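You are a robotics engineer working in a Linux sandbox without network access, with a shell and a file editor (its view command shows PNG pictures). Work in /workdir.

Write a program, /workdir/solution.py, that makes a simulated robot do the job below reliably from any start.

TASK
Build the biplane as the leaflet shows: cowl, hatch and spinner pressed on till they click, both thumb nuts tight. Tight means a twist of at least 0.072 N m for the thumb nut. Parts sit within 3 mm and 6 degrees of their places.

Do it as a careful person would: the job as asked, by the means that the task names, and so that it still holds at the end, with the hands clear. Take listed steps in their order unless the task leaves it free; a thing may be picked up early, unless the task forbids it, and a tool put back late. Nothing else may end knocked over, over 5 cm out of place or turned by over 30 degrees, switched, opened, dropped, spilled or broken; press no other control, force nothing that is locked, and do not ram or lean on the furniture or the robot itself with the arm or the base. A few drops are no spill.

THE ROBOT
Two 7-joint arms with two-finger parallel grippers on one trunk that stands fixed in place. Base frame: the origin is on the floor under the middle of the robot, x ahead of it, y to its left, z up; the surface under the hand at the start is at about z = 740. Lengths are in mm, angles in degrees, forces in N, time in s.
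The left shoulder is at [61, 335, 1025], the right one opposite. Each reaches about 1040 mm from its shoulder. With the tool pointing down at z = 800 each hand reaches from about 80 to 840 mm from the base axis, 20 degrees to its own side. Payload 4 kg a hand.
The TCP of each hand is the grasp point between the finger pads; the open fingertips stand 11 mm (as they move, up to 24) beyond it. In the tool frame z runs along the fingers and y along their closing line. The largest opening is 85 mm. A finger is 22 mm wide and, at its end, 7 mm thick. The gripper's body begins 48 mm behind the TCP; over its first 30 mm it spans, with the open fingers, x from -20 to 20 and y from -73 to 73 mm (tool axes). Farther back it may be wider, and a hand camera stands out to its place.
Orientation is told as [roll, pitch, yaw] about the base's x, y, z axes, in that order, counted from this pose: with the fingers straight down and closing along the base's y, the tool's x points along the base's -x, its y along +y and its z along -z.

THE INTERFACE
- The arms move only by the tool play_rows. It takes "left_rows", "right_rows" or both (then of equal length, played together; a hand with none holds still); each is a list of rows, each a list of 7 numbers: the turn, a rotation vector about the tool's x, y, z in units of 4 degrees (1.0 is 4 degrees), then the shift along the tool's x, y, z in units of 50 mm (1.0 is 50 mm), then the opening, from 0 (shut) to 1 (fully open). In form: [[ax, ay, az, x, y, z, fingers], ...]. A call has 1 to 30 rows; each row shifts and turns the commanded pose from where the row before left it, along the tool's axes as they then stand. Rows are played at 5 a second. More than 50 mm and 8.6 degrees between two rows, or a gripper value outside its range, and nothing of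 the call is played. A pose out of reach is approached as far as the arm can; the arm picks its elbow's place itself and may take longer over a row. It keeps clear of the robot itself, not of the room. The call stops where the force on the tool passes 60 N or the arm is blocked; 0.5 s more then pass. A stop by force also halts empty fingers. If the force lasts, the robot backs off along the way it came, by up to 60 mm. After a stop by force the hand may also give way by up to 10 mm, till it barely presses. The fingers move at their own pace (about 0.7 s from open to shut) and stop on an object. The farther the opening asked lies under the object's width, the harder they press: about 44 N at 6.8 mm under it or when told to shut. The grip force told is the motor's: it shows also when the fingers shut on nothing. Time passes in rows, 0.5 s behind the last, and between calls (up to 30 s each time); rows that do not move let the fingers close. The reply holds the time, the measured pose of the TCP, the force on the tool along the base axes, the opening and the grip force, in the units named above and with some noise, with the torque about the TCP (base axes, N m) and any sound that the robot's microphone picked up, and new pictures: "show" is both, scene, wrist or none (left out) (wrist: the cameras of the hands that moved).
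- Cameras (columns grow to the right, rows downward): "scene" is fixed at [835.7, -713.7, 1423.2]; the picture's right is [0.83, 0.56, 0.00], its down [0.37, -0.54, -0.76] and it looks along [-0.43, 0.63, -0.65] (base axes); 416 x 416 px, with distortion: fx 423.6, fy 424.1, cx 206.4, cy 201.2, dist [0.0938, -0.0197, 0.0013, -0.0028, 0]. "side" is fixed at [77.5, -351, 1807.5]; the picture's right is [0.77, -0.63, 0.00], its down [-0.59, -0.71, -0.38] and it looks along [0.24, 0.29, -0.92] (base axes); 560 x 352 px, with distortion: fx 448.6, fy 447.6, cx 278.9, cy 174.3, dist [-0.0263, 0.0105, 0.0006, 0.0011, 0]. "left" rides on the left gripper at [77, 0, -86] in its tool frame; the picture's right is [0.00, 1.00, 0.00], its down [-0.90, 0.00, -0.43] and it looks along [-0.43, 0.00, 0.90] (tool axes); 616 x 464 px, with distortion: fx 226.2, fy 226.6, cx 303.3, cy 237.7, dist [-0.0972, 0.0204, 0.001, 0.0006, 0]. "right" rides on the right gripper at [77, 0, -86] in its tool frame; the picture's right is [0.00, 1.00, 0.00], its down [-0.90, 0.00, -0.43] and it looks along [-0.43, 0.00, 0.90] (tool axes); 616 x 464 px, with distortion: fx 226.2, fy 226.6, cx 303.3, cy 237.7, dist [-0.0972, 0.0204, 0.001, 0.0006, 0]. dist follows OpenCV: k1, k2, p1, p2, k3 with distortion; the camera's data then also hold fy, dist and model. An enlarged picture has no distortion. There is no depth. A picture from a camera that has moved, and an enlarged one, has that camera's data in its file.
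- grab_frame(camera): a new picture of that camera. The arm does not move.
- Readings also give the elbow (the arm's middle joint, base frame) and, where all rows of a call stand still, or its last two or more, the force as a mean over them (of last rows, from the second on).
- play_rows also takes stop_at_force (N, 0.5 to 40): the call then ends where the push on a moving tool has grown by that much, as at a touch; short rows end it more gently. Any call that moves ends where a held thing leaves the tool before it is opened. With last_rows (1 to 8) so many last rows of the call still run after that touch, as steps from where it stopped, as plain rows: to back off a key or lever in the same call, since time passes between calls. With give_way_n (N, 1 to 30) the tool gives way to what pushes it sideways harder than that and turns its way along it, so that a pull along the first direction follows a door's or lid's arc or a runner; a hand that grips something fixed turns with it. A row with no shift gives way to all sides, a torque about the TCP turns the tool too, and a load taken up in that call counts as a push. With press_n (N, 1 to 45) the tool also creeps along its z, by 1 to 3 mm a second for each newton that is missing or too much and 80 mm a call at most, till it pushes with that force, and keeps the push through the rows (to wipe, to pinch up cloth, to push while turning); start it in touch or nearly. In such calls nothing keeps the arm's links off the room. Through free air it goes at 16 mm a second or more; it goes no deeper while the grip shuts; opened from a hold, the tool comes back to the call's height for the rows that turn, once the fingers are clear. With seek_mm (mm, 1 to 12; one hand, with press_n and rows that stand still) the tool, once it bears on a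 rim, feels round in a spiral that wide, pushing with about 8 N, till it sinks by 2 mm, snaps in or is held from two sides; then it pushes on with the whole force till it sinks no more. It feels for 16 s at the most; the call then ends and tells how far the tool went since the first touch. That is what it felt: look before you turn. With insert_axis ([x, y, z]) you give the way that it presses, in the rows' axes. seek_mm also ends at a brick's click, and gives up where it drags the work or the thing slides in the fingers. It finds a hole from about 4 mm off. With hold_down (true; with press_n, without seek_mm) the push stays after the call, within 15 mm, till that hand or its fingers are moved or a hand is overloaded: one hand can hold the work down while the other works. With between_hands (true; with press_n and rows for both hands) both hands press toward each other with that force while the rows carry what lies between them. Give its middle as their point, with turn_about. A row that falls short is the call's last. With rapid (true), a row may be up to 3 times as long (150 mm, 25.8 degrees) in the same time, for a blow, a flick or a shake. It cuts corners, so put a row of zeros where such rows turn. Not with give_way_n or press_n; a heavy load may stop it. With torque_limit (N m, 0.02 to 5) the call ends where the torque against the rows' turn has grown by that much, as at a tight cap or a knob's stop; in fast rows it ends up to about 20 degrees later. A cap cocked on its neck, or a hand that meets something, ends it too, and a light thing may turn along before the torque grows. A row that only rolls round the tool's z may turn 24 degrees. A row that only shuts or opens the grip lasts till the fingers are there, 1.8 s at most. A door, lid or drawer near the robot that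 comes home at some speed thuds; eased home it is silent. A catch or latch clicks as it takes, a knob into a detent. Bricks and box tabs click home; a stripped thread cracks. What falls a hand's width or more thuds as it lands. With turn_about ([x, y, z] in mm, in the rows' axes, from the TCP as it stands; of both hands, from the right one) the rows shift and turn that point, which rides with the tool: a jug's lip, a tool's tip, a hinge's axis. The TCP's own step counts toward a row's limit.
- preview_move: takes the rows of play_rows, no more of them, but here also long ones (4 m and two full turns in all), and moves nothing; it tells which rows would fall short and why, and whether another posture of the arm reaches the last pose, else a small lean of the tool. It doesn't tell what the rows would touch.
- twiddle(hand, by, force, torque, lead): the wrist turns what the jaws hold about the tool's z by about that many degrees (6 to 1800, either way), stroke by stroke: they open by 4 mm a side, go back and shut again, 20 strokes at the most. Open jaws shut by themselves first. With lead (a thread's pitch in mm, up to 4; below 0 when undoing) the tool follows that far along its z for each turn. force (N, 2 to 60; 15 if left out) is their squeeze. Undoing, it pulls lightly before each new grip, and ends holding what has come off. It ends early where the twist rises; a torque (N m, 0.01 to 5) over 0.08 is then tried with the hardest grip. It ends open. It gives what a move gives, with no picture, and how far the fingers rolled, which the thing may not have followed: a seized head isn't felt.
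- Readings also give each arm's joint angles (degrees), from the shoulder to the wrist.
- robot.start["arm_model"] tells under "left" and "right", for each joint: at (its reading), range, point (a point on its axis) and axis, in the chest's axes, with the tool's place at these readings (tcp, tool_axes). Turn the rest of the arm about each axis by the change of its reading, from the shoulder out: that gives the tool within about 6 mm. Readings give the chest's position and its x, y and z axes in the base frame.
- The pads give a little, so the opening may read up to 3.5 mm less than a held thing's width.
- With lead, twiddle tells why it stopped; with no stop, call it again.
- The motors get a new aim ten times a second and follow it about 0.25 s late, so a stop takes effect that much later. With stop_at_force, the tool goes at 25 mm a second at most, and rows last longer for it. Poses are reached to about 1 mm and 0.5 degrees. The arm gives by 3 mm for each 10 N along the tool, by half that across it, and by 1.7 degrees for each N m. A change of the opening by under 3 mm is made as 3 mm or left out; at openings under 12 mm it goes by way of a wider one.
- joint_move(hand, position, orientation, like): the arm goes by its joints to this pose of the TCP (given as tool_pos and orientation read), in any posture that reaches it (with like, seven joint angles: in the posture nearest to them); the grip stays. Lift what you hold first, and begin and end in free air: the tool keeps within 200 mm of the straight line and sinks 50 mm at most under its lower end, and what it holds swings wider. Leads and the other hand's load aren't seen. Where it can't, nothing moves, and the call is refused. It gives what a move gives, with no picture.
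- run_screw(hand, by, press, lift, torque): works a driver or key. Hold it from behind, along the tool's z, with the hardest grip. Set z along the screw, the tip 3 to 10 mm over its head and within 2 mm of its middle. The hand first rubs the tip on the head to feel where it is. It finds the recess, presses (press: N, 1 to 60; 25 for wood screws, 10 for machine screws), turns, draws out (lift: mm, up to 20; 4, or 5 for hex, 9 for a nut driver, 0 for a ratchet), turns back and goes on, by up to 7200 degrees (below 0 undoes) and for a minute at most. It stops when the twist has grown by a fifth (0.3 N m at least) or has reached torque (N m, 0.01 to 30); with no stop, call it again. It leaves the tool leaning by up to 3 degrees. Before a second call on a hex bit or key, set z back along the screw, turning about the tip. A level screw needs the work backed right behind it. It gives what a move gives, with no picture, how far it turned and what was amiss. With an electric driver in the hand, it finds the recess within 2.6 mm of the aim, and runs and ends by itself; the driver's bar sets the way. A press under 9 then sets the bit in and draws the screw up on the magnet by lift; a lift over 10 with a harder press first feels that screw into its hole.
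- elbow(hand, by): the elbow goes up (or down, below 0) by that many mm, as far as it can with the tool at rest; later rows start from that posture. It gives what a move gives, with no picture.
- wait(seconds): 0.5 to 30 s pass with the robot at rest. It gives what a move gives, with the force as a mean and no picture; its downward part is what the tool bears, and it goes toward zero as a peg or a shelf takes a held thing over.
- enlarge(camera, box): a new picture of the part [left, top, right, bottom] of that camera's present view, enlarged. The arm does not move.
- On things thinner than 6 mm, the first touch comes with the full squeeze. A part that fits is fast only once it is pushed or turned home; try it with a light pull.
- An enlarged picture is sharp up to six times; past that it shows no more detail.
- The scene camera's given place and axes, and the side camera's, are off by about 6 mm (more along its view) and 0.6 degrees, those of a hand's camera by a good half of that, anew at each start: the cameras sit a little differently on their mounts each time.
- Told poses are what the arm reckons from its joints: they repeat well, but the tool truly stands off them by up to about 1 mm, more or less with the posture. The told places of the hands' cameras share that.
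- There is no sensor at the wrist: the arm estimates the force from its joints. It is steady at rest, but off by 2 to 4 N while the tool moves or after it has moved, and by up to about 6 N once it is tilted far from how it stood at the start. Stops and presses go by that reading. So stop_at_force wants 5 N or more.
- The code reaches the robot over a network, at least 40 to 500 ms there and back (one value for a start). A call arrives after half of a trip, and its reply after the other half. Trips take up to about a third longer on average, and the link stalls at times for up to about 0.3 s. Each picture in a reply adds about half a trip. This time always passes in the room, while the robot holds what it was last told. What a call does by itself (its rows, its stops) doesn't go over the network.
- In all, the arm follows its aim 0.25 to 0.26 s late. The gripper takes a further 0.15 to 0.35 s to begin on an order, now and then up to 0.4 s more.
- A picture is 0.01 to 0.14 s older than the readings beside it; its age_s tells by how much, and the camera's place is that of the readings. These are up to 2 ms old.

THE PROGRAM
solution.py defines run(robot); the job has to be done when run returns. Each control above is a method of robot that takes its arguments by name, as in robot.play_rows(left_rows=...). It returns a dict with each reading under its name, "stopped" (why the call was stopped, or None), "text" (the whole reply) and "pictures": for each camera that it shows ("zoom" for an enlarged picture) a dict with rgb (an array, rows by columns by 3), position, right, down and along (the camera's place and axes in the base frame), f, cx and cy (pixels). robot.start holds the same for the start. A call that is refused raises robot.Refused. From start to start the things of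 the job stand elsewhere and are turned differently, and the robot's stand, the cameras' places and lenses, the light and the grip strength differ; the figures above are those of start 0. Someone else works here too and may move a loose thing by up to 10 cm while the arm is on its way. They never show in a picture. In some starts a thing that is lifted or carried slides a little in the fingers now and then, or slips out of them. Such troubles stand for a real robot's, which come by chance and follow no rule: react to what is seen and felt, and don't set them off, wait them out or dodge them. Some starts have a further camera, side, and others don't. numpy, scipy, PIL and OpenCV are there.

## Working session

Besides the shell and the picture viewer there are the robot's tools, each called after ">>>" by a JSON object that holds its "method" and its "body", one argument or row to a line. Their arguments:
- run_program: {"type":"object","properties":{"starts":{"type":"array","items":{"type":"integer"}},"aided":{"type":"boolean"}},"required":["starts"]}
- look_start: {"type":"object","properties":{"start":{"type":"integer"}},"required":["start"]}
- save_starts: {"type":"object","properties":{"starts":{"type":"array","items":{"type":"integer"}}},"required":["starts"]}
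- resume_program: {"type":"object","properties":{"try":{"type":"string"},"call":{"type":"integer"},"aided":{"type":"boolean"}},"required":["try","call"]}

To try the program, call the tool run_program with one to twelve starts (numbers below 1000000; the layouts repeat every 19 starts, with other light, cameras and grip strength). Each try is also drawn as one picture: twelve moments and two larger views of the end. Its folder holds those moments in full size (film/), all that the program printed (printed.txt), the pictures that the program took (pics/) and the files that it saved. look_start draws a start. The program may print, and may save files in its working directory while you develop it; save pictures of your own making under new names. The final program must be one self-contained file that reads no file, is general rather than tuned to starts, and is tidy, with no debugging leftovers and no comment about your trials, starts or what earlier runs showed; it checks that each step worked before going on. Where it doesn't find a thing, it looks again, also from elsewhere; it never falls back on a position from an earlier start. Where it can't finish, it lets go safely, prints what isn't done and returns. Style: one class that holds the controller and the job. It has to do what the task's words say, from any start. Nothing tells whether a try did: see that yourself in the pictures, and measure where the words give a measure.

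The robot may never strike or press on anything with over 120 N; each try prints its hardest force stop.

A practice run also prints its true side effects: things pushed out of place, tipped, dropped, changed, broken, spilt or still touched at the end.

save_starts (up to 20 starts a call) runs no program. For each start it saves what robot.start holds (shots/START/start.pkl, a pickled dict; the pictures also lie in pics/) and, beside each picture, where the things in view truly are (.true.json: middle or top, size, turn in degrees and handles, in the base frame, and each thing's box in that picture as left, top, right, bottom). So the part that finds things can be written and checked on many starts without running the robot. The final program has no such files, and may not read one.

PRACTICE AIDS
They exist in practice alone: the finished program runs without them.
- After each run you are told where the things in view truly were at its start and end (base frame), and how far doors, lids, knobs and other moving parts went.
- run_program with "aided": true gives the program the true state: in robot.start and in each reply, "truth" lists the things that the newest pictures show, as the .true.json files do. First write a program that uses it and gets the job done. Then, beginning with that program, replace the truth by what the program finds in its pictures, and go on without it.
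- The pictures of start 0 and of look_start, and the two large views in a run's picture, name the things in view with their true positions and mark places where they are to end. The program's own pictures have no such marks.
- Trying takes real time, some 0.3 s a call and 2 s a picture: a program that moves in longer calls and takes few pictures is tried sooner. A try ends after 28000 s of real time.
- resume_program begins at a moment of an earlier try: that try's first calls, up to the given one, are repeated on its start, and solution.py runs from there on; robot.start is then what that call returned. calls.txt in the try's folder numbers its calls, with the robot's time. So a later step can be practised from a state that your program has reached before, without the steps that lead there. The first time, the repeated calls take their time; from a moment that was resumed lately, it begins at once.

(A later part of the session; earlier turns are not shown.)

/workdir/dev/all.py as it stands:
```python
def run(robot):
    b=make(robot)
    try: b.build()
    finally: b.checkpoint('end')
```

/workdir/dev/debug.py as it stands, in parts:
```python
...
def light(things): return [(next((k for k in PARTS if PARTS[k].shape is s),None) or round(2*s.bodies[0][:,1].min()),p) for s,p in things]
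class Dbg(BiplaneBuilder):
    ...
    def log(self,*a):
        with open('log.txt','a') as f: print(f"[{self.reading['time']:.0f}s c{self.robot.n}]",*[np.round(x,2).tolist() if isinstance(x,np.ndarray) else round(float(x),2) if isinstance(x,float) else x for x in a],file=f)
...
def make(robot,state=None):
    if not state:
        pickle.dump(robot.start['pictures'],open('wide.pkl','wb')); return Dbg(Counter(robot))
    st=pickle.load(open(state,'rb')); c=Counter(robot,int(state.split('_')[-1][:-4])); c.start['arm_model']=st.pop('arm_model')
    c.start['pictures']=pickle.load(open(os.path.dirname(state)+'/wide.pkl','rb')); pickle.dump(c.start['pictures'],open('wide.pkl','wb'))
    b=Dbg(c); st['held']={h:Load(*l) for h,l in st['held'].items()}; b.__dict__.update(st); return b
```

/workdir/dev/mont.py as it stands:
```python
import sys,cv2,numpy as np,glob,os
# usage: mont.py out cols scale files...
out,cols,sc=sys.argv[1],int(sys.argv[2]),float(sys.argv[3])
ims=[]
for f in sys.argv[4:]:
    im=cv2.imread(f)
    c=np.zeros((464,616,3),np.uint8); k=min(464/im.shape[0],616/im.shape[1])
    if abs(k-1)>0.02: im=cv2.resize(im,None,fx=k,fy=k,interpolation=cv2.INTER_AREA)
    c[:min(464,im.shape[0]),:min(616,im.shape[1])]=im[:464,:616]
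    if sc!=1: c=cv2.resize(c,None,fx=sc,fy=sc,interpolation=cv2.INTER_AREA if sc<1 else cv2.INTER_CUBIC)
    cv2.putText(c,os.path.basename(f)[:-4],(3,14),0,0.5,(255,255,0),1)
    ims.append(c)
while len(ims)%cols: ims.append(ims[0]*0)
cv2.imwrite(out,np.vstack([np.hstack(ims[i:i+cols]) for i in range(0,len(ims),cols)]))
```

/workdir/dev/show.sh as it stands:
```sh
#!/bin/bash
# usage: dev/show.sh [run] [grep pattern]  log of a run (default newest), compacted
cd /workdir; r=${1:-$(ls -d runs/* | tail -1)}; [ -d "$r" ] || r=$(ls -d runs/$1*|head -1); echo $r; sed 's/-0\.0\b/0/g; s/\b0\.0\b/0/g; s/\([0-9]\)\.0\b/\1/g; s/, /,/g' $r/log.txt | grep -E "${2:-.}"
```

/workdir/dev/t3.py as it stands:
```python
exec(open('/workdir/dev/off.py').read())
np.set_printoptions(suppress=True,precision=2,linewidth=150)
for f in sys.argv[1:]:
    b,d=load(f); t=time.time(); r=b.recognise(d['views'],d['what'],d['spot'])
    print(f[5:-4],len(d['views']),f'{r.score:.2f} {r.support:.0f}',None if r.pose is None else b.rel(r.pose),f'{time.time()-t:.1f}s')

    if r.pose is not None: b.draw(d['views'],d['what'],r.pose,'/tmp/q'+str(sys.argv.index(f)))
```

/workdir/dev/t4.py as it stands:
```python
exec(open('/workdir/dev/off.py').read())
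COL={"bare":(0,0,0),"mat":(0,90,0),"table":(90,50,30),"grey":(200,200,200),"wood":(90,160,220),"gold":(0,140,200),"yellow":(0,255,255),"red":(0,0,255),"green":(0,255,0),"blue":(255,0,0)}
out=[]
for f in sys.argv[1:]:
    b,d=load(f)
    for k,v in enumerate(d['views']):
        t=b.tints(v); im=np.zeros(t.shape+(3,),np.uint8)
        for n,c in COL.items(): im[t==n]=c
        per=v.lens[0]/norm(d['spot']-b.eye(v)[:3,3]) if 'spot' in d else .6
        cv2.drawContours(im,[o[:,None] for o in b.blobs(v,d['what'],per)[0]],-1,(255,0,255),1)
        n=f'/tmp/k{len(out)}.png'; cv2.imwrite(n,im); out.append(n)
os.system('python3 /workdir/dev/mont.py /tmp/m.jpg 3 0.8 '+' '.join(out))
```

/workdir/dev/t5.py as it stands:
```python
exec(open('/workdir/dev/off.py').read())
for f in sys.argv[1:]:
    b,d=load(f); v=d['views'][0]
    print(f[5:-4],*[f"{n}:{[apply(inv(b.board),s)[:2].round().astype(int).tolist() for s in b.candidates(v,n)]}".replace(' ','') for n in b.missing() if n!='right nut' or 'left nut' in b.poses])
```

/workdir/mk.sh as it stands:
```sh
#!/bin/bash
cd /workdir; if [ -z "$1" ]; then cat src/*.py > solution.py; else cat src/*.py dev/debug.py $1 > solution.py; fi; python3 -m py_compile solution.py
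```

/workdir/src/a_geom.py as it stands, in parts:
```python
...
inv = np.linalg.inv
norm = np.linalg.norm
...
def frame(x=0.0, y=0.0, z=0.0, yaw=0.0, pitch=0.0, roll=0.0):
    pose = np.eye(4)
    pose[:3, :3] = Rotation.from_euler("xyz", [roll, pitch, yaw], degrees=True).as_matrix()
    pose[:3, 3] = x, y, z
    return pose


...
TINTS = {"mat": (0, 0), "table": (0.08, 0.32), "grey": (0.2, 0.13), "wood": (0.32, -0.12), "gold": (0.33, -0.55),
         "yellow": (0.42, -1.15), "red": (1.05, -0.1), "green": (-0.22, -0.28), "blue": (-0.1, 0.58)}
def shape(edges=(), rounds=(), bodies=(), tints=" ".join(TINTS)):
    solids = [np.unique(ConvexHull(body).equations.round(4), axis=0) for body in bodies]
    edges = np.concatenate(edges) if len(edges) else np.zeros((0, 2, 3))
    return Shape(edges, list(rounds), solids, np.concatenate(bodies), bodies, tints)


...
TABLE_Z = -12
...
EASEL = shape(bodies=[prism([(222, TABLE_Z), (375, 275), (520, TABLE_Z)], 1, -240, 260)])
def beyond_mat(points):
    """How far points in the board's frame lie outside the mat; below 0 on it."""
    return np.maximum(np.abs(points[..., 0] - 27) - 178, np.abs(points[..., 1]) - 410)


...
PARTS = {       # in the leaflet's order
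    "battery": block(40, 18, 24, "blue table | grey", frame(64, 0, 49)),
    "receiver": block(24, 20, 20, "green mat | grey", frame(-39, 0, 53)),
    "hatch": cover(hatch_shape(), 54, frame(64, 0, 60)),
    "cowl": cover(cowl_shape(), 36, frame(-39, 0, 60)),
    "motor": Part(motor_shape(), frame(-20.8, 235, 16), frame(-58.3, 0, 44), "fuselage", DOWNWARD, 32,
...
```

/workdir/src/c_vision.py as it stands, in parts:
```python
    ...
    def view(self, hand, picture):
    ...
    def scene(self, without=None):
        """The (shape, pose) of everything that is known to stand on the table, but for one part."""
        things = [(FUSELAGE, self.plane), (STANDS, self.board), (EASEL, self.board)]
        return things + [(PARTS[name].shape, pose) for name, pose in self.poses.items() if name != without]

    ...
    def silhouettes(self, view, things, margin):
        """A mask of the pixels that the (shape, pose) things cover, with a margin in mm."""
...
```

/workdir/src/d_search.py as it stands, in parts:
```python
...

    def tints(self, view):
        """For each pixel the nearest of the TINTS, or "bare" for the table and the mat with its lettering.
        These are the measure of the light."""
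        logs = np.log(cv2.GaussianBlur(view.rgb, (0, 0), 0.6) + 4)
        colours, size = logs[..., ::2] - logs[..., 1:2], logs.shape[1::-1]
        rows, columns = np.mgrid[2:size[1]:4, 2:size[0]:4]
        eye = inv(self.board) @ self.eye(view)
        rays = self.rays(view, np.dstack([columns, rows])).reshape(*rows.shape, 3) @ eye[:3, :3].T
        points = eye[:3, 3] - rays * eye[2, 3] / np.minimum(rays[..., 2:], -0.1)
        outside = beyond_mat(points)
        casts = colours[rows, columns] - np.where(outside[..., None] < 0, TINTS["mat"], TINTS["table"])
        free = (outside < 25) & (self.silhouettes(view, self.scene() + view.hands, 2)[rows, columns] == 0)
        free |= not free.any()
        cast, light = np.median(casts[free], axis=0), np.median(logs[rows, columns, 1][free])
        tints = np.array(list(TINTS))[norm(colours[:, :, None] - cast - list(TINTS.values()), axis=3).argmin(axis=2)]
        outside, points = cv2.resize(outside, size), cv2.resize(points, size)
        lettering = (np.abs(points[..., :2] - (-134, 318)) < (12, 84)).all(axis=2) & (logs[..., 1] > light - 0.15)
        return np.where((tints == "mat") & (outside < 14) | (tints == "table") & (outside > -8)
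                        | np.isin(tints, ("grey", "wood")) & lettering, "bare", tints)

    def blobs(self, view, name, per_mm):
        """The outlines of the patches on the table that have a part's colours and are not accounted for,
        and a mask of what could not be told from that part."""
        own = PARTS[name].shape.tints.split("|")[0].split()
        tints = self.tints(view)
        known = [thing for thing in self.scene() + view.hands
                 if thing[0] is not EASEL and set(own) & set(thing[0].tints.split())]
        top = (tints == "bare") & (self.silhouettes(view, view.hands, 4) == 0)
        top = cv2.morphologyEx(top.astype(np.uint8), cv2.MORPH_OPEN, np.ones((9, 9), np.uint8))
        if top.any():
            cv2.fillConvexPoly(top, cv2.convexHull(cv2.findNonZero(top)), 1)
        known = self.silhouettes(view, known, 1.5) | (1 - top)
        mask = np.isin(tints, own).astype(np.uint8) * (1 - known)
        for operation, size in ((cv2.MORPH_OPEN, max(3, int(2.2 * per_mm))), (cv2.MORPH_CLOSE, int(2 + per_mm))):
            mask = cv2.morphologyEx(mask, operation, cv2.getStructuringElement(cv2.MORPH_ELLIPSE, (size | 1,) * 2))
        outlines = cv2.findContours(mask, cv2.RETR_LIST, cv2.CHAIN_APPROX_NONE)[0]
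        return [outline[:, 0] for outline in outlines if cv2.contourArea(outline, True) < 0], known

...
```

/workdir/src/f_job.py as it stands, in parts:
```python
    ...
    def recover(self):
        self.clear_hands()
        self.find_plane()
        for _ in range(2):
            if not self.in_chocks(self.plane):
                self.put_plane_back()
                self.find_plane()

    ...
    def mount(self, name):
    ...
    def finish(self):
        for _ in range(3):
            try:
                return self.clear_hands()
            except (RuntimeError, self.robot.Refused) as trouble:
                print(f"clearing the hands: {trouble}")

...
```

View /tmp/m.jpg

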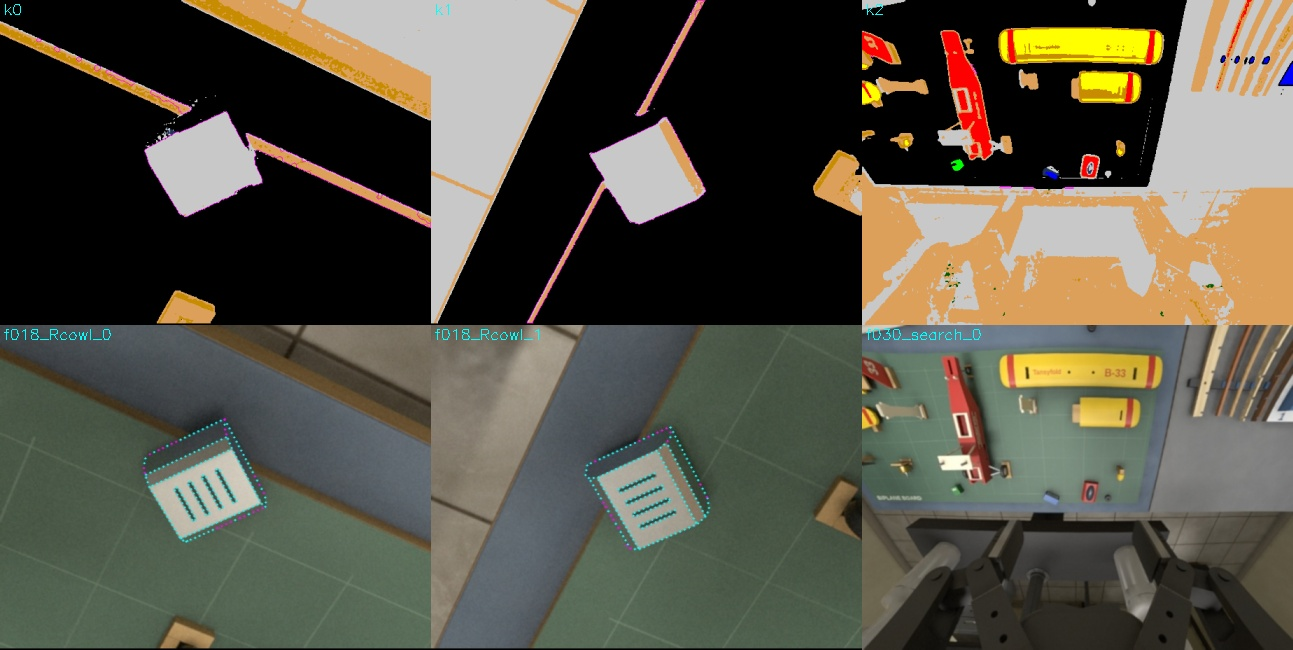

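```bash
cd /workdir; python3 - <<'E'
exec(open('/dev/stdin').read()) if 0 else None
open('dev/ed.py','w').write('''def sub(f,a,b):
    s=open(f).read(); assert s.count(a)==1,(f,a,s.count(a)); open(f,'w').write(s.replace(a,b))
def between(f,a,b,new):
    s=open(f).read(); i=s.index(a); j=s.index(b,i) if b else len(s); open(f,'w').write(s[:i]+new+s[j:])
A,B,C,D,E,F=['/workdir/src/'+n for n in ('a_geom.py','b_motion.py','c_vision.py','d_search.py','e_handle.py','f_job.py')]
''')
exec(open('dev/ed.py').read())
between(D,'    def tints(self','    def blobs(','''    def tints(self, view):
        """For each pixel the nearest of the TINTS, or "bare" for the table and the board with its lettering
        and its wooden rim.  The mat and the table are the measure of the light."""
        logs = np.log(cv2.GaussianBlur(view.rgb, (0, 0), 0.6) + 4)
        colours, size = logs[..., ::2] - logs[..., 1:2], logs.shape[1::-1]
        rows, columns = np.mgrid[2:size[1]:4, 2:size[0]:4]
        eye = inv(self.board) @ self.eye(view)
        rays = self.rays(view, np.dstack([columns, rows])).reshape(*rows.shape, 3) @ eye[:3, :3].T
        on_mat, on_table = (cv2.resize(eye[:3, 3] + rays * (z - eye[2, 3]) / np.minimum(rays[..., 2:], -0.1), size)
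                            for z in (0, TABLE_Z))
        outside = beyond_mat(on_mat)
        free = (outside < 25) & (self.silhouettes(view, self.scene() + view.hands, 2) == 0)
        free |= not free.any()
        cast = np.median((colours - np.where(outside[..., None] < 0, TINTS["mat"], TINTS["table"]))[free], axis=0)
        tints = np.array(list(TINTS))[norm(colours[:, :, None] - cast - list(TINTS.values()), axis=3).argmin(axis=2)]
        pale = logs[..., 1] > np.median(logs[free, 1]) - 0.15
        lettering = (np.abs(on_mat[..., :2] - (-134, 318)) < (12, 84)).all(axis=2) & pale
        rim = (outside > -3) & (beyond_mat(on_table) < 3)
        return np.where((tints == "mat") & (outside < 14) | (tints == "table") & (outside > -8)
                        | (tints == "wood") & (rim | lettering) | (tints == "grey") & lettering, "bare", tints)

''')
E
python3 dev/t3.py runs/029_start101/f018*_R*.pkl runs/029_start106/f030*pkl runs/029_start102/f041*.pkl | cut -c1-120;  python3 dev/t5.py runs/029_start102/f0[0-3]*_search.pkl
cat > dev/r3.py <<'E'
def run(robot):
    b=make(robot,'/workdir/runs/029_start101/state_1090.pkl')
    b.board=b.board.copy(); b.board[:3,3]=482,34.5,b.board[2,3]; b.board=frame(*b.board[:3,3])
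    for n,p in PARTS.items():
        if n not in b.mounted and p.stand is not None and n!='left wing': b.poses[n]=b.board@p.stand
    b.recover()
    for n in list(PARTS)[9:]:
        if not b.mount(n): break
    b.finish()
E
./mk.sh dev/r3.py
```

```text
029_start101/f018_Rcowl 2 0.91 319 [-140.6  -80.4    0.3   -0.    -0.1  -37. ] 2.5s
029_start106/f030_Rrightnut 2 0.86 126 [-177.9 -326.4    1.4   -8.6 -179.6    0.1] 1.7s
029_start102/f041_Rcowl 2 0.87 236 [   5.5  410.5    0.2  -15.4  -29.7 -120. ] 5.5s
029_start102/f011_search battery:[[-130,-164],[-113,-271]] receiver:[[-104,104]] hatch:[[-111,-270]] cowl:[[-134,-267],[-90,-256]] leftnut:[[-90,-287],[-130,-321],[-121,-173],[-90,-256],[-114,-271],[-95,-272],[-124,-246],[-110,-248],[-113,-290],[238,-260]]
029_start102/f024_search battery:[[-129,-173]] cowl:[[6,419]] rightnut:[[239,-246]]
029_start102/f030_search cowl:[[-176,-25],[-178,-94],[-177,-212]]
029_start102/f033_search cowl:[[8,415]]
029_start102/f037_search cowl:[]
029_start102/f038_search cowl:[]
029_start102/f039_search cowl:[[-179,-170]]
```

>>> {"method": "resume_program", "body": {
  "try": "029_start101",
  "call": 1090
}}

```text
start 101: the program ran to its end; ended at 2216 s after 254 calls; force stops 0; side effects: none; picture: runs/030_start101/film.png
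truly, at the start (base frame, mm): lower wing middle [643.0, 331.0, 768.0], turned -90.0 degrees; lower wing middle [563.0, -261.0, 768.0], turned -90.0 degrees; wing strut middle [576.0, 170.0, 799.0], turned -90.0 degrees; wing strut middle [576.0, -100.0, 799.0], turned -90.0 degrees; upper wing middle [643.0, -205.0, 768.0], turned -90.0 degrees; tailplane middle [564.0, 340.0, 766.0], turned -90.0 degrees; tail fin middle [646.0, 214.0, 781.0], turned -90.0 degrees; micro receiver middle [484.0, 351.0, 762.0], turned -180.0 degrees; two-cell battery middle [495.0, -244.0, 764.0], turned 165.0 degrees; nose motor middle [437.0, 270.0, 768.0], turned -90.0 degrees; small propeller middle [459.0, 370.0, 782.0], turned -90.0 degrees; thumb nut middle [531.0, -132.0, 758.0], turned 178.0 degrees; thumb nut middle [577.0, -146.0, 758.0], turned 142.0 degrees; top cowl middle [338.0, -45.0, 761.0], turned 53.0 degrees; canopy hatch middle [366.0, -197.0, 766.0], turned -116.0 degrees; spinner cone middle [419.0, -305.0, 781.0], turned -90.0 degrees
truly, at the end (base frame, mm): lower wing middle [646.0, 332.0, 768.0], turned -90.0 degrees; lower wing middle [565.0, -261.0, 768.0], turned -90.0 degrees; wing strut middle [578.0, 170.0, 799.0], turned -90.0 degrees; wing strut middle [578.0, -100.0, 799.0], turned -90.0 degrees; upper wing middle [645.0, -205.0, 768.0], turned -90.0 degrees; tailplane middle [645.0, 32.0, 815.0], turned -91.0 degrees; tail fin middle [651.0, 30.0, 835.0], turned -90.0 degrees; micro receiver middle [444.0, 34.0, 815.0], turned 90.0 degrees; two-cell battery middle [546.0, 33.0, 813.0], turned 90.0 degrees; nose motor middle [403.0, 35.0, 796.0], turned -90.0 degrees; small propeller middle [391.0, 35.0, 795.0], turned -90.0 degrees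; thumb nut middle [533.0, -132.0, 758.0], turned 178.0 degrees; thumb nut middle [579.0, -146.0, 758.0], turned 142.0 degrees; top cowl middle [443.0, 34.0, 821.0], turned -91.0 degrees; canopy hatch middle [546.0, 33.0, 826.0], turned 90.0 degrees; spinner cone middle [378.0, 35.0, 796.0], turned -90.0 degrees
The left wing is not to be found.
```

```bash
cd /workdir; dev/show.sh "" "!!|DONE|PLAN|clearance|heard|twiddle|push|wiggle" | cut -c1-200
```

```text
runs/030_start101
[1804s c1097] push stopped left [-0.5,0.4,-5] dF [0,1,1] w 58
[1845s c1119] PLANE [5.2,-7.7,3,3.4,0.5,-7.6] False
[1855s c1123] !! PATH left -0.95 7 hand of 8
[1857s c1124] !! PATH left -8.93 5 hand of 11
[1864s c1126] push free left [-0.3,1.5,-2] dF [-2,0,5] w 37.9
[1886s c1137] PLANE [0.3,-1.3,0,0,0,-0.5] True
```

```bash
cd /workdir; dev/show.sh "" | grep -E "rec|cand|RELEASE" | cut -c1-160 | head -12; r=runs/030_start101; f=$(ls $r/*search.pkl | head -3); python3 dev/t4.py $f; python3 dev/mont.py /tmp/m.jpg 3 .7 /tmp/k0.png /tmp/k1.png /tmp/k2.png $(ls $r/*search_0.jpg | head -3)
```

```text
[1804s c1097] RELEASE left wing rel seat [119.8,245.8,-11.7,-0.2,0,7.7]
[1824s c1108] rec1 left wing 0.00 None 0.4s
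[1902s c1144] cand6 left wing [[167,297],[316,172]]
[1927s c1156] rec7 left wing 0.00 None 0.4s
[1933s c1160] rec8 left wing 0.00 [432.2,275,-12,0,0,168] 0.6s
[1939s c1164] cand9 left wing [[167,299],[300,96],[296,180]]
[1949s c1172] rec10 left wing 0.00 None 0.4s
[1959s c1180] rec11 left wing 0.00 [463.8,266.6,-12,0,0,150] 0.8s
[1974s c1187] cand12 left wing []
[1983s c1193] cand13 left wing [[166,301]]
[1995s c1199] cand14 left wing [[300,106],[300,185]]
[2015s c1211] rec15 left wing 0.00 [460,262.3,-12,0,0,150] 0.8s
```

View /tmp/m.jpg

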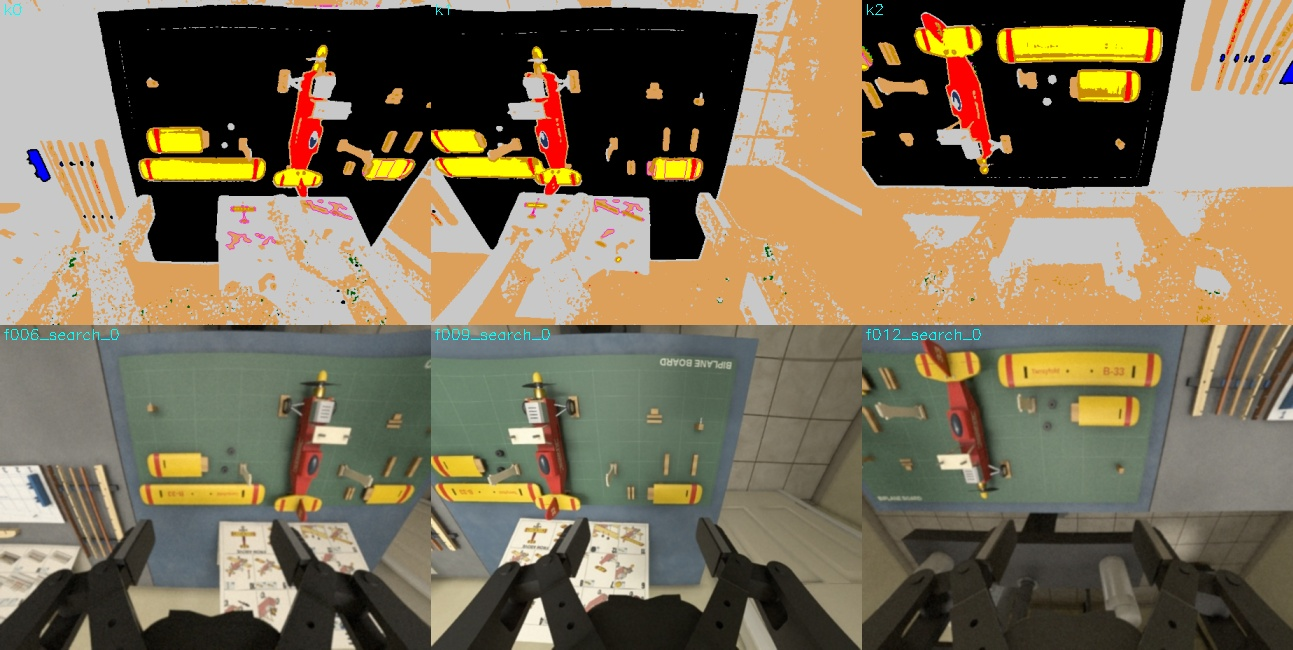

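```bash
cd /workdir; python3 - <<'E'
exec(open('dev/ed.py').read())
between(D,'        own = PARTS[name]','        for operation, size','''        tints = self.tints(view)
        top = (tints == "bare") & (self.silhouettes(view, view.hands, 4) == 0)
        top = cv2.morphologyEx(top.astype(np.uint8), cv2.MORPH_OPEN, np.ones((9, 9), np.uint8))
        if top.any():
            cv2.fillConvexPoly(top, cv2.convexHull(cv2.findNonZero(top)), 1)
        mask, unclear = np.zeros_like(top), 1 - top
        for tint in PARTS[name].shape.tints.split("|")[0].split():
            known = self.silhouettes(view, [thing for thing in self.scene() + view.hands
                                            if thing[0] is not EASEL and tint in thing[0].tints.split()], 1.5)
            mask |= (tints == tint) & top & (1 - known)
            unclear |= known
''')
sub(D,"True) < 0], known","True) < 0], unclear")
E
python3 dev/t3.py runs/030_start101/f00[17]*_R*.pkl runs/029_start101/f{178,191,204,128}*_R*.pkl runs/029_start106/f030*pkl runs/029_start102/f041*.pkl | cut -c1-120; ./mk.sh dev/all.py
```

```text
030_start101/f001_Rleftwing 2 0.98 200 [159.3 238.7  13.2  -0.2  -0.5   0.1] 2.0s
030_start101/f007_Rleftwing 2 0.97 199 [159.2 238.6  13.3  -0.3  -0.4   0.1] 1.7s
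029_start101/f178_Rleftwing 2 0.98 218 [-104.5 -257.4    0.5    0.1   -0.7   -1.7] 1.5s
029_start101/f191_Rleftwing 2 0.97 213 [-102.5 -258.4    0.2    0.    -0.9    2.4] 1.7s
029_start101/f204_Rleftwing 2 0.99 214 [-14.3  54.8   0.6  -0.2  -0.6   9. ] 1.4s
029_start101/f128_Rspinner 2 0.95 42 [ -85.5 -138.1    8.6   36.     0.5    0.4] 2.4s
029_start106/f030_Rrightnut 2 0.86 126 [-177.9 -326.4    1.4   -8.6 -179.6    0.1] 1.6s
029_start102/f041_Rcowl 2 0.87 236 [   5.5  410.5    0.2  -15.4  -29.7 -120. ] 5.7s
```

>>> {"method": "run_program", "body": {
  "starts": [101,102,106,110,113,118,123,128]
}}

```text
start 101: the program ran to its end; ended at 1271 s after 619 calls; force stops 0; side effects: none; picture: runs/031_start101/film.png
truly, at the start (base frame, mm): lower wing middle [643.0, 331.0, 768.0], turned -90.0 degrees; lower wing middle [563.0, -261.0, 768.0], turned -90.0 degrees; wing strut middle [576.0, 170.0, 799.0], turned -90.0 degrees; wing strut middle [576.0, -100.0, 799.0], turned -90.0 degrees; upper wing middle [643.0, -205.0, 768.0], turned -90.0 degrees; tailplane middle [564.0, 340.0, 766.0], turned -90.0 degrees; tail fin middle [646.0, 214.0, 781.0], turned -90.0 degrees; micro receiver middle [484.0, 351.0, 762.0], turned -180.0 degrees; two-cell battery middle [495.0, -244.0, 764.0], turned 165.0 degrees; nose motor middle [437.0, 270.0, 768.0], turned -90.0 degrees; small propeller middle [459.0, 370.0, 782.0], turned -90.0 degrees; thumb nut middle [531.0, -132.0, 758.0], turned 178.0 degrees; thumb nut middle [577.0, -146.0, 758.0], turned 142.0 degrees; top cowl middle [338.0, -45.0, 761.0], turned 53.0 degrees; canopy hatch middle [366.0, -197.0, 766.0], turned -116.0 degrees; spinner cone middle [419.0, -305.0, 781.0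], turned -90.0 degrees
truly, at the end (base frame, mm): lower wing middle [643.0, 331.0, 768.0], turned -90.0 degrees; lower wing middle [564.0, -261.0, 768.0], turned -90.0 degrees; wing strut middle [577.0, 170.0, 799.0], turned -90.0 degrees; wing strut middle [577.0, -100.0, 799.0], turned -90.0 degrees; upper wing middle [644.0, -205.0, 768.0], turned -90.0 degrees; tailplane middle [564.0, 340.0, 766.0], turned -90.0 degrees; tail fin middle [646.0, 213.0, 781.0], turned -90.0 degrees; micro receiver middle [441.0, 35.0, 815.0], turned 90.0 degrees; two-cell battery middle [544.0, 35.0, 813.0], turned -90.0 degrees; nose motor middle [401.0, 35.0, 796.0], turned -90.0 degrees; small propeller middle [389.0, 35.0, 795.0], turned -90.0 degrees; thumb nut middle [532.0, -132.0, 758.0], turned 178.0 degrees; thumb nut middle [578.0, -146.0, 758.0], turned 142.0 degrees; top cowl middle [441.0, 35.0, 821.0], turned -90.0 degrees; canopy hatch middle [544.0, 35.0, 826.0], turned 90.0 degrees; spinner cone middle [412.0, -39.0, 760.0], turned -102.0 degrees
spinner: the spinner is not where it was
spinner: the spinner is not where it was
spinner: the spinner slipped out of the fingers
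spinner: the spinner slipped out of the fingers
spinner: no hand can get at the spinner
spinner: no hand can get at the spinner
spinner: no hand can get at the spinner
spinner: no hand can get at the spinner
spinner: no hand can get at the spinner
spinner: no hand can get at the spinner
Not done: spinner, tailplane, fin, left wing, right wing, left strut, right strut, upper wing, left nut, right nut

start 102: the program ran to its end; ended at 1878 s after 928 calls; force stops 0; side effects: none; picture: runs/031_start102/film.png
truly, at the start (base frame, mm): lower wing middle [593.0, 382.0, 768.0], turned -90.0 degrees; lower wing middle [513.0, -211.0, 768.0], turned -90.0 degrees; wing strut middle [526.0, 220.0, 799.0], turned -90.0 degrees; wing strut middle [526.0, -50.0, 799.0], turned -90.0 degrees; upper wing middle [593.0, -155.0, 768.0], turned -90.0 degrees; tailplane middle [514.0, 390.0, 766.0], turned -90.0 degrees; tail fin middle [595.0, 264.0, 781.0], turned -90.0 degrees; micro receiver middle [325.0, 185.0, 762.0], turned -71.0 degrees; two-cell battery middle [302.0, -80.0, 764.0], turned -29.0 degrees; nose motor middle [387.0, 320.0, 768.0], turned -90.0 degrees; small propeller middle [409.0, 420.0, 782.0], turned -90.0 degrees; thumb nut middle [299.0, -235.0, 758.0], turned -162.0 degrees; thumb nut middle [676.0, -175.0, 746.0], turned -81.0 degrees; top cowl middle [436.0, 500.0, 760.0], turned -30.0 degrees; canopy hatch middle [319.0, -184.0, 766.0], turned -97.0 degrees; spinner cone middle [369.0, -255.0, 781.0], turned -90.0 degrees
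truly, at the end (base frame, mm): lower wing middle [435.0, 163.0, 779.0], turned -90.0 degrees; lower wing middle [435.0, 11.0, 779.0], turned -90.0 degrees; wing strut middle [430.0, 196.0, 822.0], turned -90.0 degrees; wing strut middle [430.0, -21.0, 822.0], turned -90.0 degrees; upper wing middle [435.0, 87.0, 868.0], turned -90.0 degrees; tailplane middle [593.0, 88.0, 814.0], turned -90.0 degrees; tail fin middle [598.0, 88.0, 834.0], turned -90.0 degrees; micro receiver middle [391.0, 87.0, 815.0], turned -90.0 degrees; two-cell battery middle [493.0, 87.0, 813.0], turned -90.0 degrees; nose motor middle [350.0, 87.0, 796.0], turned -90.0 degrees; small propeller middle [338.0, 87.0, 795.0], turned -89.0 degrees; thumb nut middle [429.0, 111.0, 878.0], turned -137.0 degrees; thumb nut middle [389.0, -155.0, 758.0], turned 152.0 degrees; top cowl middle [391.0, 87.0, 821.0], turned 91.0 degrees; canopy hatch middle [494.0, 87.0, 826.0], turned 90.0 degrees; spinner cone middle [325.0, 87.0, 795.0], turned -90.0 degrees
Not done: right nut

start 106: the program ran to its end; ended at 1795 s after 1691 calls; force stops 0; side effects: none; picture: runs/031_start106/film.png
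truly, at the start (base frame, mm): lower wing middle [543.0, 332.0, 768.0], turned -90.0 degrees; lower wing middle [463.0, -261.0, 768.0], turned -90.0 degrees; wing strut middle [476.0, 170.0, 799.0], turned -90.0 degrees; wing strut middle [476.0, -100.0, 799.0], turned -90.0 degrees; upper wing middle [543.0, -205.0, 768.0], turned -90.0 degrees; tailplane middle [464.0, 340.0, 766.0], turned -90.0 degrees; tail fin middle [545.0, 214.0, 781.0], turned -90.0 degrees; micro receiver middle [402.0, 363.0, 762.0], turned -84.0 degrees; two-cell battery middle [277.0, -244.0, 764.0], turned 69.0 degrees; nose motor middle [337.0, 270.0, 768.0], turned -90.0 degrees; small propeller middle [359.0, 370.0, 782.0], turned -90.0 degrees; thumb nut middle [200.0, -291.0, 746.0], turned 159.0 degrees; thumb nut middle [383.0, -107.0, 758.0], turned -26.0 degrees; top cowl middle [265.0, 174.0, 761.0], turned -17.0 degrees; canopy hatch middle [282.0, -177.0, 766.0], turned 115.0 degrees; spinner cone middle [319.0, -305.0, 781.0], turned -90.0 degrees
truly, at the end (base frame, mm): lower wing middle [384.0, 114.0, 779.0], turned -90.0 degrees; lower wing middle [386.0, -39.0, 780.0], turned -89.0 degrees; wing strut middle [379.0, 146.0, 822.0], turned -90.0 degrees; wing strut middle [381.0, -71.0, 823.0], turned -90.0 degrees; upper wing middle [385.0, 38.0, 868.0], turned -90.0 degrees; tailplane middle [543.0, 40.0, 815.0], turned -89.0 degrees; tail fin middle [548.0, 40.0, 834.0], turned -89.0 degrees; micro receiver middle [341.0, 37.0, 815.0], turned -89.0 degrees; two-cell battery middle [444.0, 39.0, 813.0], turned 91.0 degrees; nose motor middle [300.0, 37.0, 796.0], turned -89.0 degrees; small propeller middle [288.0, 37.0, 795.0], turned -89.0 degrees; thumb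 nut middle [200.0, -291.0, 746.0], turned 159.0 degrees; thumb nut middle [379.0, 62.0, 878.0], turned -119.0 degrees; top cowl middle [340.0, 37.0, 821.0], turned 90.0 degrees; canopy hatch middle [443.0, 38.0, 826.0], turned 90.0 degrees; spinner cone middle [275.0, 37.0, 795.0], turned -89.0 degrees
right nut: no hand can get at the right nut
right nut: no hand can get at the right nut
right nut: no hand can get at the right nut
right nut: no hand can get at the right nut
right nut: no hand can get at the right nut
right nut: no hand can get at the right nut
right nut: no hand can get at the right nut
right nut: no hand can get at the right nut
right nut: no hand can get at the right nut
right nut: no hand can get at the right nut
Not done: right nut

start 110: the program ran to its end; ended at 1446 s after 737 calls; force stops 0; side effects: none; picture: runs/031_start110/film.png
truly, at the start (base frame, mm): lower wing middle [643.0, 332.0, 768.0], turned -90.0 degrees; lower wing middle [563.0, -261.0, 768.0], turned -90.0 degrees; wing strut middle [576.0, 170.0, 799.0], turned -90.0 degrees; wing strut middle [576.0, -100.0, 799.0], turned -90.0 degrees; upper wing middle [643.0, -205.0, 768.0], turned -90.0 degrees; tailplane middle [564.0, 340.0, 766.0], turned -90.0 degrees; tail fin middle [645.0, 214.0, 781.0], turned -90.0 degrees; micro receiver middle [339.0, 103.0, 762.0], turned -92.0 degrees; two-cell battery middle [355.0, -141.0, 764.0], turned 8.0 degrees; nose motor middle [437.0, 270.0, 768.0], turned -90.0 degrees; small propeller middle [459.0, 370.0, 782.0], turned -90.0 degrees; thumb nut middle [397.0, -292.0, 758.0], turned 141.0 degrees; thumb nut middle [488.0, -299.0, 758.0], turned 6.0 degrees; top cowl middle [384.0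, 194.0, 761.0], turned 177.0 degrees; canopy hatch middle [509.0, -113.0, 766.0], turned 110.0 degrees; spinner cone middle [419.0, -305.0, 781.0], turned -90.0 degrees
truly, at the end (base frame, mm): lower wing middle [485.0, 113.0, 779.0], turned -90.0 degrees; lower wing middle [485.0, -40.0, 779.0], turned -90.0 degrees; wing strut middle [480.0, 145.0, 822.0], turned -90.0 degrees; wing strut middle [480.0, -72.0, 822.0], turned -90.0 degrees; upper wing middle [485.0, 37.0, 868.0], turned -90.0 degrees; tailplane middle [643.0, 37.0, 814.0], turned -90.0 degrees; tail fin middle [649.0, 37.0, 834.0], turned -91.0 degrees; micro receiver middle [441.0, 36.0, 815.0], turned -90.0 degrees; two-cell battery middle [544.0, 37.0, 813.0], turned 90.0 degrees; nose motor middle [400.0, 37.0, 796.0], turned -90.0 degrees; small propeller middle [389.0, 37.0, 795.0], turned -90.0 degrees; thumb nut middle [480.0, 61.0, 878.0], turned 7.0 degrees; thumb nut middle [480.0, 13.0, 878.0], turned 121.0 degrees; top cowl middle [441.0, 37.0, 821.0], turned 90.0 degrees; canopy hatch middle [544.0, 37.0, 827.0], turned 89.0 degrees; spinner cone middle [375.0, 37.0, 795.0], turned -90.0 degrees
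The biplane is built.

start 113: the program ran to its end; ended at 1110 s after 652 calls; force stops 0; side effects: none; picture: runs/031_start113/film.png
truly, at the start (base frame, mm): lower wing middle [593.0, 282.0, 768.0], turned -90.0 degrees; lower wing middle [513.0, -311.0, 768.0], turned -90.0 degrees; wing strut middle [526.0, 120.0, 799.0], turned -90.0 degrees; wing strut middle [526.0, -150.0, 799.0], turned -90.0 degrees; upper wing middle [593.0, -255.0, 768.0], turned -90.0 degrees; tailplane middle [514.0, 290.0, 766.0], turned -90.0 degrees; tail fin middle [595.0, 164.0, 781.0], turned -90.0 degrees; micro receiver middle [458.0, 173.0, 762.0], turned -38.0 degrees; two-cell battery middle [505.0, -198.0, 764.0], turned -18.0 degrees; nose motor middle [387.0, 220.0, 768.0], turned -90.0 degrees; small propeller middle [409.0, 320.0, 782.0], turned -90.0 degrees; thumb nut middle [288.0, -223.0, 758.0], turned 57.0 degrees; thumb nut middle [439.0, -185.0, 758.0], turned 12.0 degrees; top cowl middle [531.0, 400.0, 759.0], turned 147.0 degrees; canopy hatch middle [348.0, -172.0, 766.0], turned -112.0 degrees; spinner cone middle [369.0, -355.0, 781.0], turned -90.0 degrees
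truly, at the end (base frame, mm): lower wing middle [593.0, 281.0, 768.0], turned -90.0 degrees; lower wing middle [513.0, -311.0, 768.0], turned -90.0 degrees; wing strut middle [526.0, 120.0, 799.0], turned -90.0 degrees; wing strut middle [526.0, -150.0, 799.0], turned -90.0 degrees; upper wing middle [593.0, -255.0, 768.0], turned -90.0 degrees; tailplane middle [596.0, 64.0, 754.0], turned -85.0 degrees; tail fin middle [596.0, 164.0, 782.0], turned -90.0 degrees; micro receiver middle [391.0, -16.0, 815.0], turned 89.0 degrees; two-cell battery middle [494.0, -16.0, 813.0], turned 90.0 degrees; nose motor middle [350.0, -16.0, 796.0], turned -90.0 degrees; small propeller middle [338.0, -16.0, 795.0], turned -90.0 degrees; thumb nut middle [288.0, -223.0, 758.0], turned 57.0 degrees; thumb nut middle [439.0, -185.0, 758.0], turned 12.0 degrees; top cowl middle [391.0, -16.0, 821.0], turned -91.0 degrees; canopy hatch middle [494.0, -16.0, 826.0], turned -90.0 degrees; spinner cone middle [325.0, -16.0, 795.0], turned -90.0 degrees
tailplane: the tailplane slipped out of the fingers
tailplane: no hand can get at the tailplane
tailplane: no hand can get at the tailplane
tailplane: no hand can get at the tailplane
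tailplane: no hand can get at the tailplane
tailplane: no hand can get at the tailplane
tailplane: no hand can get at the tailplane
tailplane: no hand can get at the tailplane
tailplane: no hand can get at the tailplane
tailplane: no hand can get at the tailplane
Not done: tailplane, fin, left wing, right wing, left strut, right strut, upper wing, left nut, right nut

start 118: the program ran to its end; ended at 595 s after 417 calls; force stops 0; side effects: biplane spinner is still touched; picture: runs/031_start118/film.png
truly, at the start (base frame, mm): lower wing middle [593.0, 431.0, 768.0], turned -90.0 degrees; lower wing middle [513.0, -161.0, 768.0], turned -90.0 degrees; wing strut middle [526.0, 270.0, 799.0], turned -90.0 degrees; wing strut middle [526.0, 0.0, 799.0], turned -90.0 degrees; upper wing middle [593.0, -105.0, 768.0], turned -90.0 degrees; tailplane middle [514.0, 440.0, 766.0], turned -90.0 degrees; tail fin middle [596.0, 314.0, 781.0], turned -90.0 degrees; micro receiver middle [279.0, 226.0, 762.0], turned -15.0 degrees; two-cell battery middle [423.0, -78.0, 764.0], turned 139.0 degrees; nose motor middle [387.0, 370.0, 768.0], turned -90.0 degrees; small propeller middle [409.0, 470.0, 782.0], turned -90.0 degrees; thumb nut middle [252.0, -63.0, 746.0], turned 169.0 degrees; thumb nut middle [469.0, -48.0, 758.0], turned -7.0 degrees; top cowl middle [447.0, 533.0, 761.0], turned -117.0 degrees; canopy hatch middle [317.0, -166.0, 766.0], turned 100.0 degrees; spinner cone middle [369.0, -205.0, 781.0], turned -90.0 degrees
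truly, at the end (base frame, mm): lower wing middle [593.0, 431.0, 768.0], turned -90.0 degrees; lower wing middle [513.0, -161.0, 768.0], turned -90.0 degrees; wing strut middle [526.0, 270.0, 799.0], turned -90.0 degrees; wing strut middle [526.0, 0.0, 799.0], turned -90.0 degrees; upper wing middle [593.0, -105.0, 768.0], turned -90.0 degrees; tailplane middle [514.0, 440.0, 766.0], turned -90.0 degrees; tail fin middle [596.0, 314.0, 782.0], turned -90.0 degrees; micro receiver middle [392.0, 135.0, 816.0], turned 91.0 degrees; two-cell battery middle [495.0, 136.0, 814.0], turned -89.0 degrees; nose motor middle [351.0, 134.0, 797.0], turned -89.0 degrees; small propeller middle [340.0, 134.0, 796.0], turned -89.0 degrees; thumb nut middle [252.0, -63.0, 746.0], turned 169.0 degrees; thumb nut middle [469.0, -48.0, 758.0], turned -7.0 degrees; top cowl middle [392.0, 135.0, 822.0], turned 91.0 degrees; canopy hatch middle [495.0, 136.0, 826.0], turned 91.0 degrees; spinner cone middle [307.0, 136.0, 785.0], turned -104.0 degrees
spinner: the spinner does not go home
spinner: the arm did not get to a free place
spinner: the arm did not get to a free place
spinner: the arm did not get to a free place
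spinner: the arm did not get to a free place
spinner: the arm did not get to a free place
spinner: the arm did not get to a free place
spinner: the arm did not get to a free place
spinner: the arm did not get to a free place
spinner: the arm did not get to a free place
clearing the hands: the arm did not get to a free place
clearing the hands: the arm did not get to a free place
clearing the hands: the arm did not get to a free place
Not done: spinner, tailplane, fin, left wing, right wing, left strut, right strut, upper wing, left nut, right nut

start 123: the program ran to its end; ended at 813 s after 461 calls; force stops 0; side effects: none; picture: runs/031_start123/film.png
truly, at the start (base frame, mm): lower wing middle [593.0, 232.0, 768.0], turned -90.0 degrees; lower wing middle [513.0, -361.0, 768.0], turned -90.0 degrees; wing strut middle [526.0, 70.0, 799.0], turned -90.0 degrees; wing strut middle [526.0, -200.0, 799.0], turned -90.0 degrees; upper wing middle [593.0, -305.0, 768.0], turned -90.0 degrees; tailplane middle [514.0, 240.0, 766.0], turned -90.0 degrees; tail fin middle [595.0, 114.0, 781.0], turned -90.0 degrees; micro receiver middle [468.0, 250.0, 762.0], turned 85.0 degrees; two-cell battery middle [422.0, -212.0, 764.0], turned 170.0 degrees; nose motor middle [387.0, 170.0, 768.0], turned -90.0 degrees; small propeller middle [409.0, 270.0, 782.0], turned -90.0 degrees; thumb nut middle [309.0, -252.0, 758.0], turned -141.0 degrees; thumb nut middle [302.0, -340.0, 758.0], turned 157.0 degrees; top cowl middle [412.0, 328.0, 761.0], turned 35.0 degrees; canopy hatch middle [445.0, -277.0, 766.0], turned 15.0 degrees; spinner cone middle [369.0, -405.0, 781.0], turned -90.0 degrees
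truly, at the end (base frame, mm): lower wing middle [593.0, 231.0, 768.0], turned -90.0 degrees; lower wing middle [513.0, -361.0, 768.0], turned -90.0 degrees; wing strut middle [526.0, 70.0, 799.0], turned -90.0 degrees; wing strut middle [526.0, -200.0, 799.0], turned -90.0 degrees; upper wing middle [593.0, -305.0, 768.0], turned -90.0 degrees; tailplane middle [514.0, 240.0, 766.0], turned -90.0 degrees; tail fin middle [596.0, 114.0, 782.0], turned -90.0 degrees; micro receiver middle [390.0, -64.0, 815.0], turned -90.0 degrees; two-cell battery middle [493.0, -64.0, 813.0], turned 91.0 degrees; nose motor middle [349.0, -64.0, 796.0], turned -90.0 degrees; small propeller middle [409.0, 270.0, 782.0], turned -90.0 degrees; thumb nut middle [309.0, -252.0, 758.0], turned -141.0 degrees; thumb nut middle [302.0, -340.0, 758.0], turned 157.0 degrees; top cowl middle [390.0, -64.0, 821.0], turned -90.0 degrees; canopy hatch middle [493.0, -64.0, 826.0], turned 89.0 degrees; spinner cone middle [368.0, -405.0, 780.0], turned -90.0 degrees
propeller: the propeller is not where it was
The propeller is not to be found.
Not done: propeller, spinner, tailplane, fin, left wing, right wing, left strut, right strut, upper wing, left nut, right nut

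start 128: the program ran to its end; ended at 1185 s after 590 calls; force stops 0; side effects: none; picture: runs/031_start128/film.png
truly, at the start (base frame, mm): lower wing middle [593.0, 332.0, 768.0], turned -90.0 degrees; lower wing middle [513.0, -261.0, 768.0], turned -90.0 degrees; wing strut middle [526.0, 170.0, 799.0], turned -90.0 degrees; wing strut middle [526.0, -100.0, 799.0], turned -90.0 degrees; upper wing middle [593.0, -205.0, 768.0], turned -90.0 degrees; tailplane middle [514.0, 340.0, 766.0], turned -90.0 degrees; tail fin middle [595.0, 214.0, 781.0], turned -90.0 degrees; micro receiver middle [378.0, 366.0, 762.0], turned -38.0 degrees; two-cell battery middle [435.0, -254.0, 764.0], turned 97.0 degrees; nose motor middle [387.0, 270.0, 768.0], turned -90.0 degrees; small propeller middle [409.0, 370.0, 782.0], turned -90.0 degrees; thumb nut middle [396.0, -166.0, 758.0], turned -56.0 degrees; thumb nut middle [334.0, -235.0, 758.0], turned -109.0 degrees; top cowl middle [326.0, 93.0, 761.0], turned 0.0 degrees; canopy hatch middle [328.0, -175.0, 766.0], turned 111.0 degrees; spinner cone middle [369.0, -305.0, 781.0], turned -90.0 degrees
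truly, at the end (base frame, mm): lower wing middle [593.0, 331.0, 768.0], turned -90.0 degrees; lower wing middle [513.0, -261.0, 768.0], turned -90.0 degrees; wing strut middle [526.0, 170.0, 799.0], turned -90.0 degrees; wing strut middle [528.0, -100.0, 800.0], turned -90.0 degrees; upper wing middle [593.0, -205.0, 768.0], turned -90.0 degrees; tailplane middle [514.0, 340.0, 766.0], turned -90.0 degrees; tail fin middle [596.0, 214.0, 781.0], turned -90.0 degrees; micro receiver middle [334.0, -107.0, 817.0], turned 89.0 degrees; two-cell battery middle [433.0, -108.0, 841.0], turned 89.0 degrees; nose motor middle [387.0, 270.0, 768.0], turned -90.0 degrees; small propeller middle [409.0, 370.0, 782.0], turned -90.0 degrees; thumb nut middle [396.0, -166.0, 758.0], turned -56.0 degrees; thumb nut middle [334.0, -235.0, 758.0], turned -109.0 degrees; top cowl middle [332.0, -107.0, 822.0], turned 89.0 degrees; canopy hatch middle [430.0, -108.0, 854.0], turned 89.0 degrees; spinner cone middle [368.0, -305.0, 780.0], turned -90.0 degrees
cowl: the fuselage is not to be seen in its place
The cowl is not to be found.
Not done: cowl, motor, propeller, spinner, tailplane, fin, left wing, right wing, left strut, right strut, upper wing, left nut, right nut
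```

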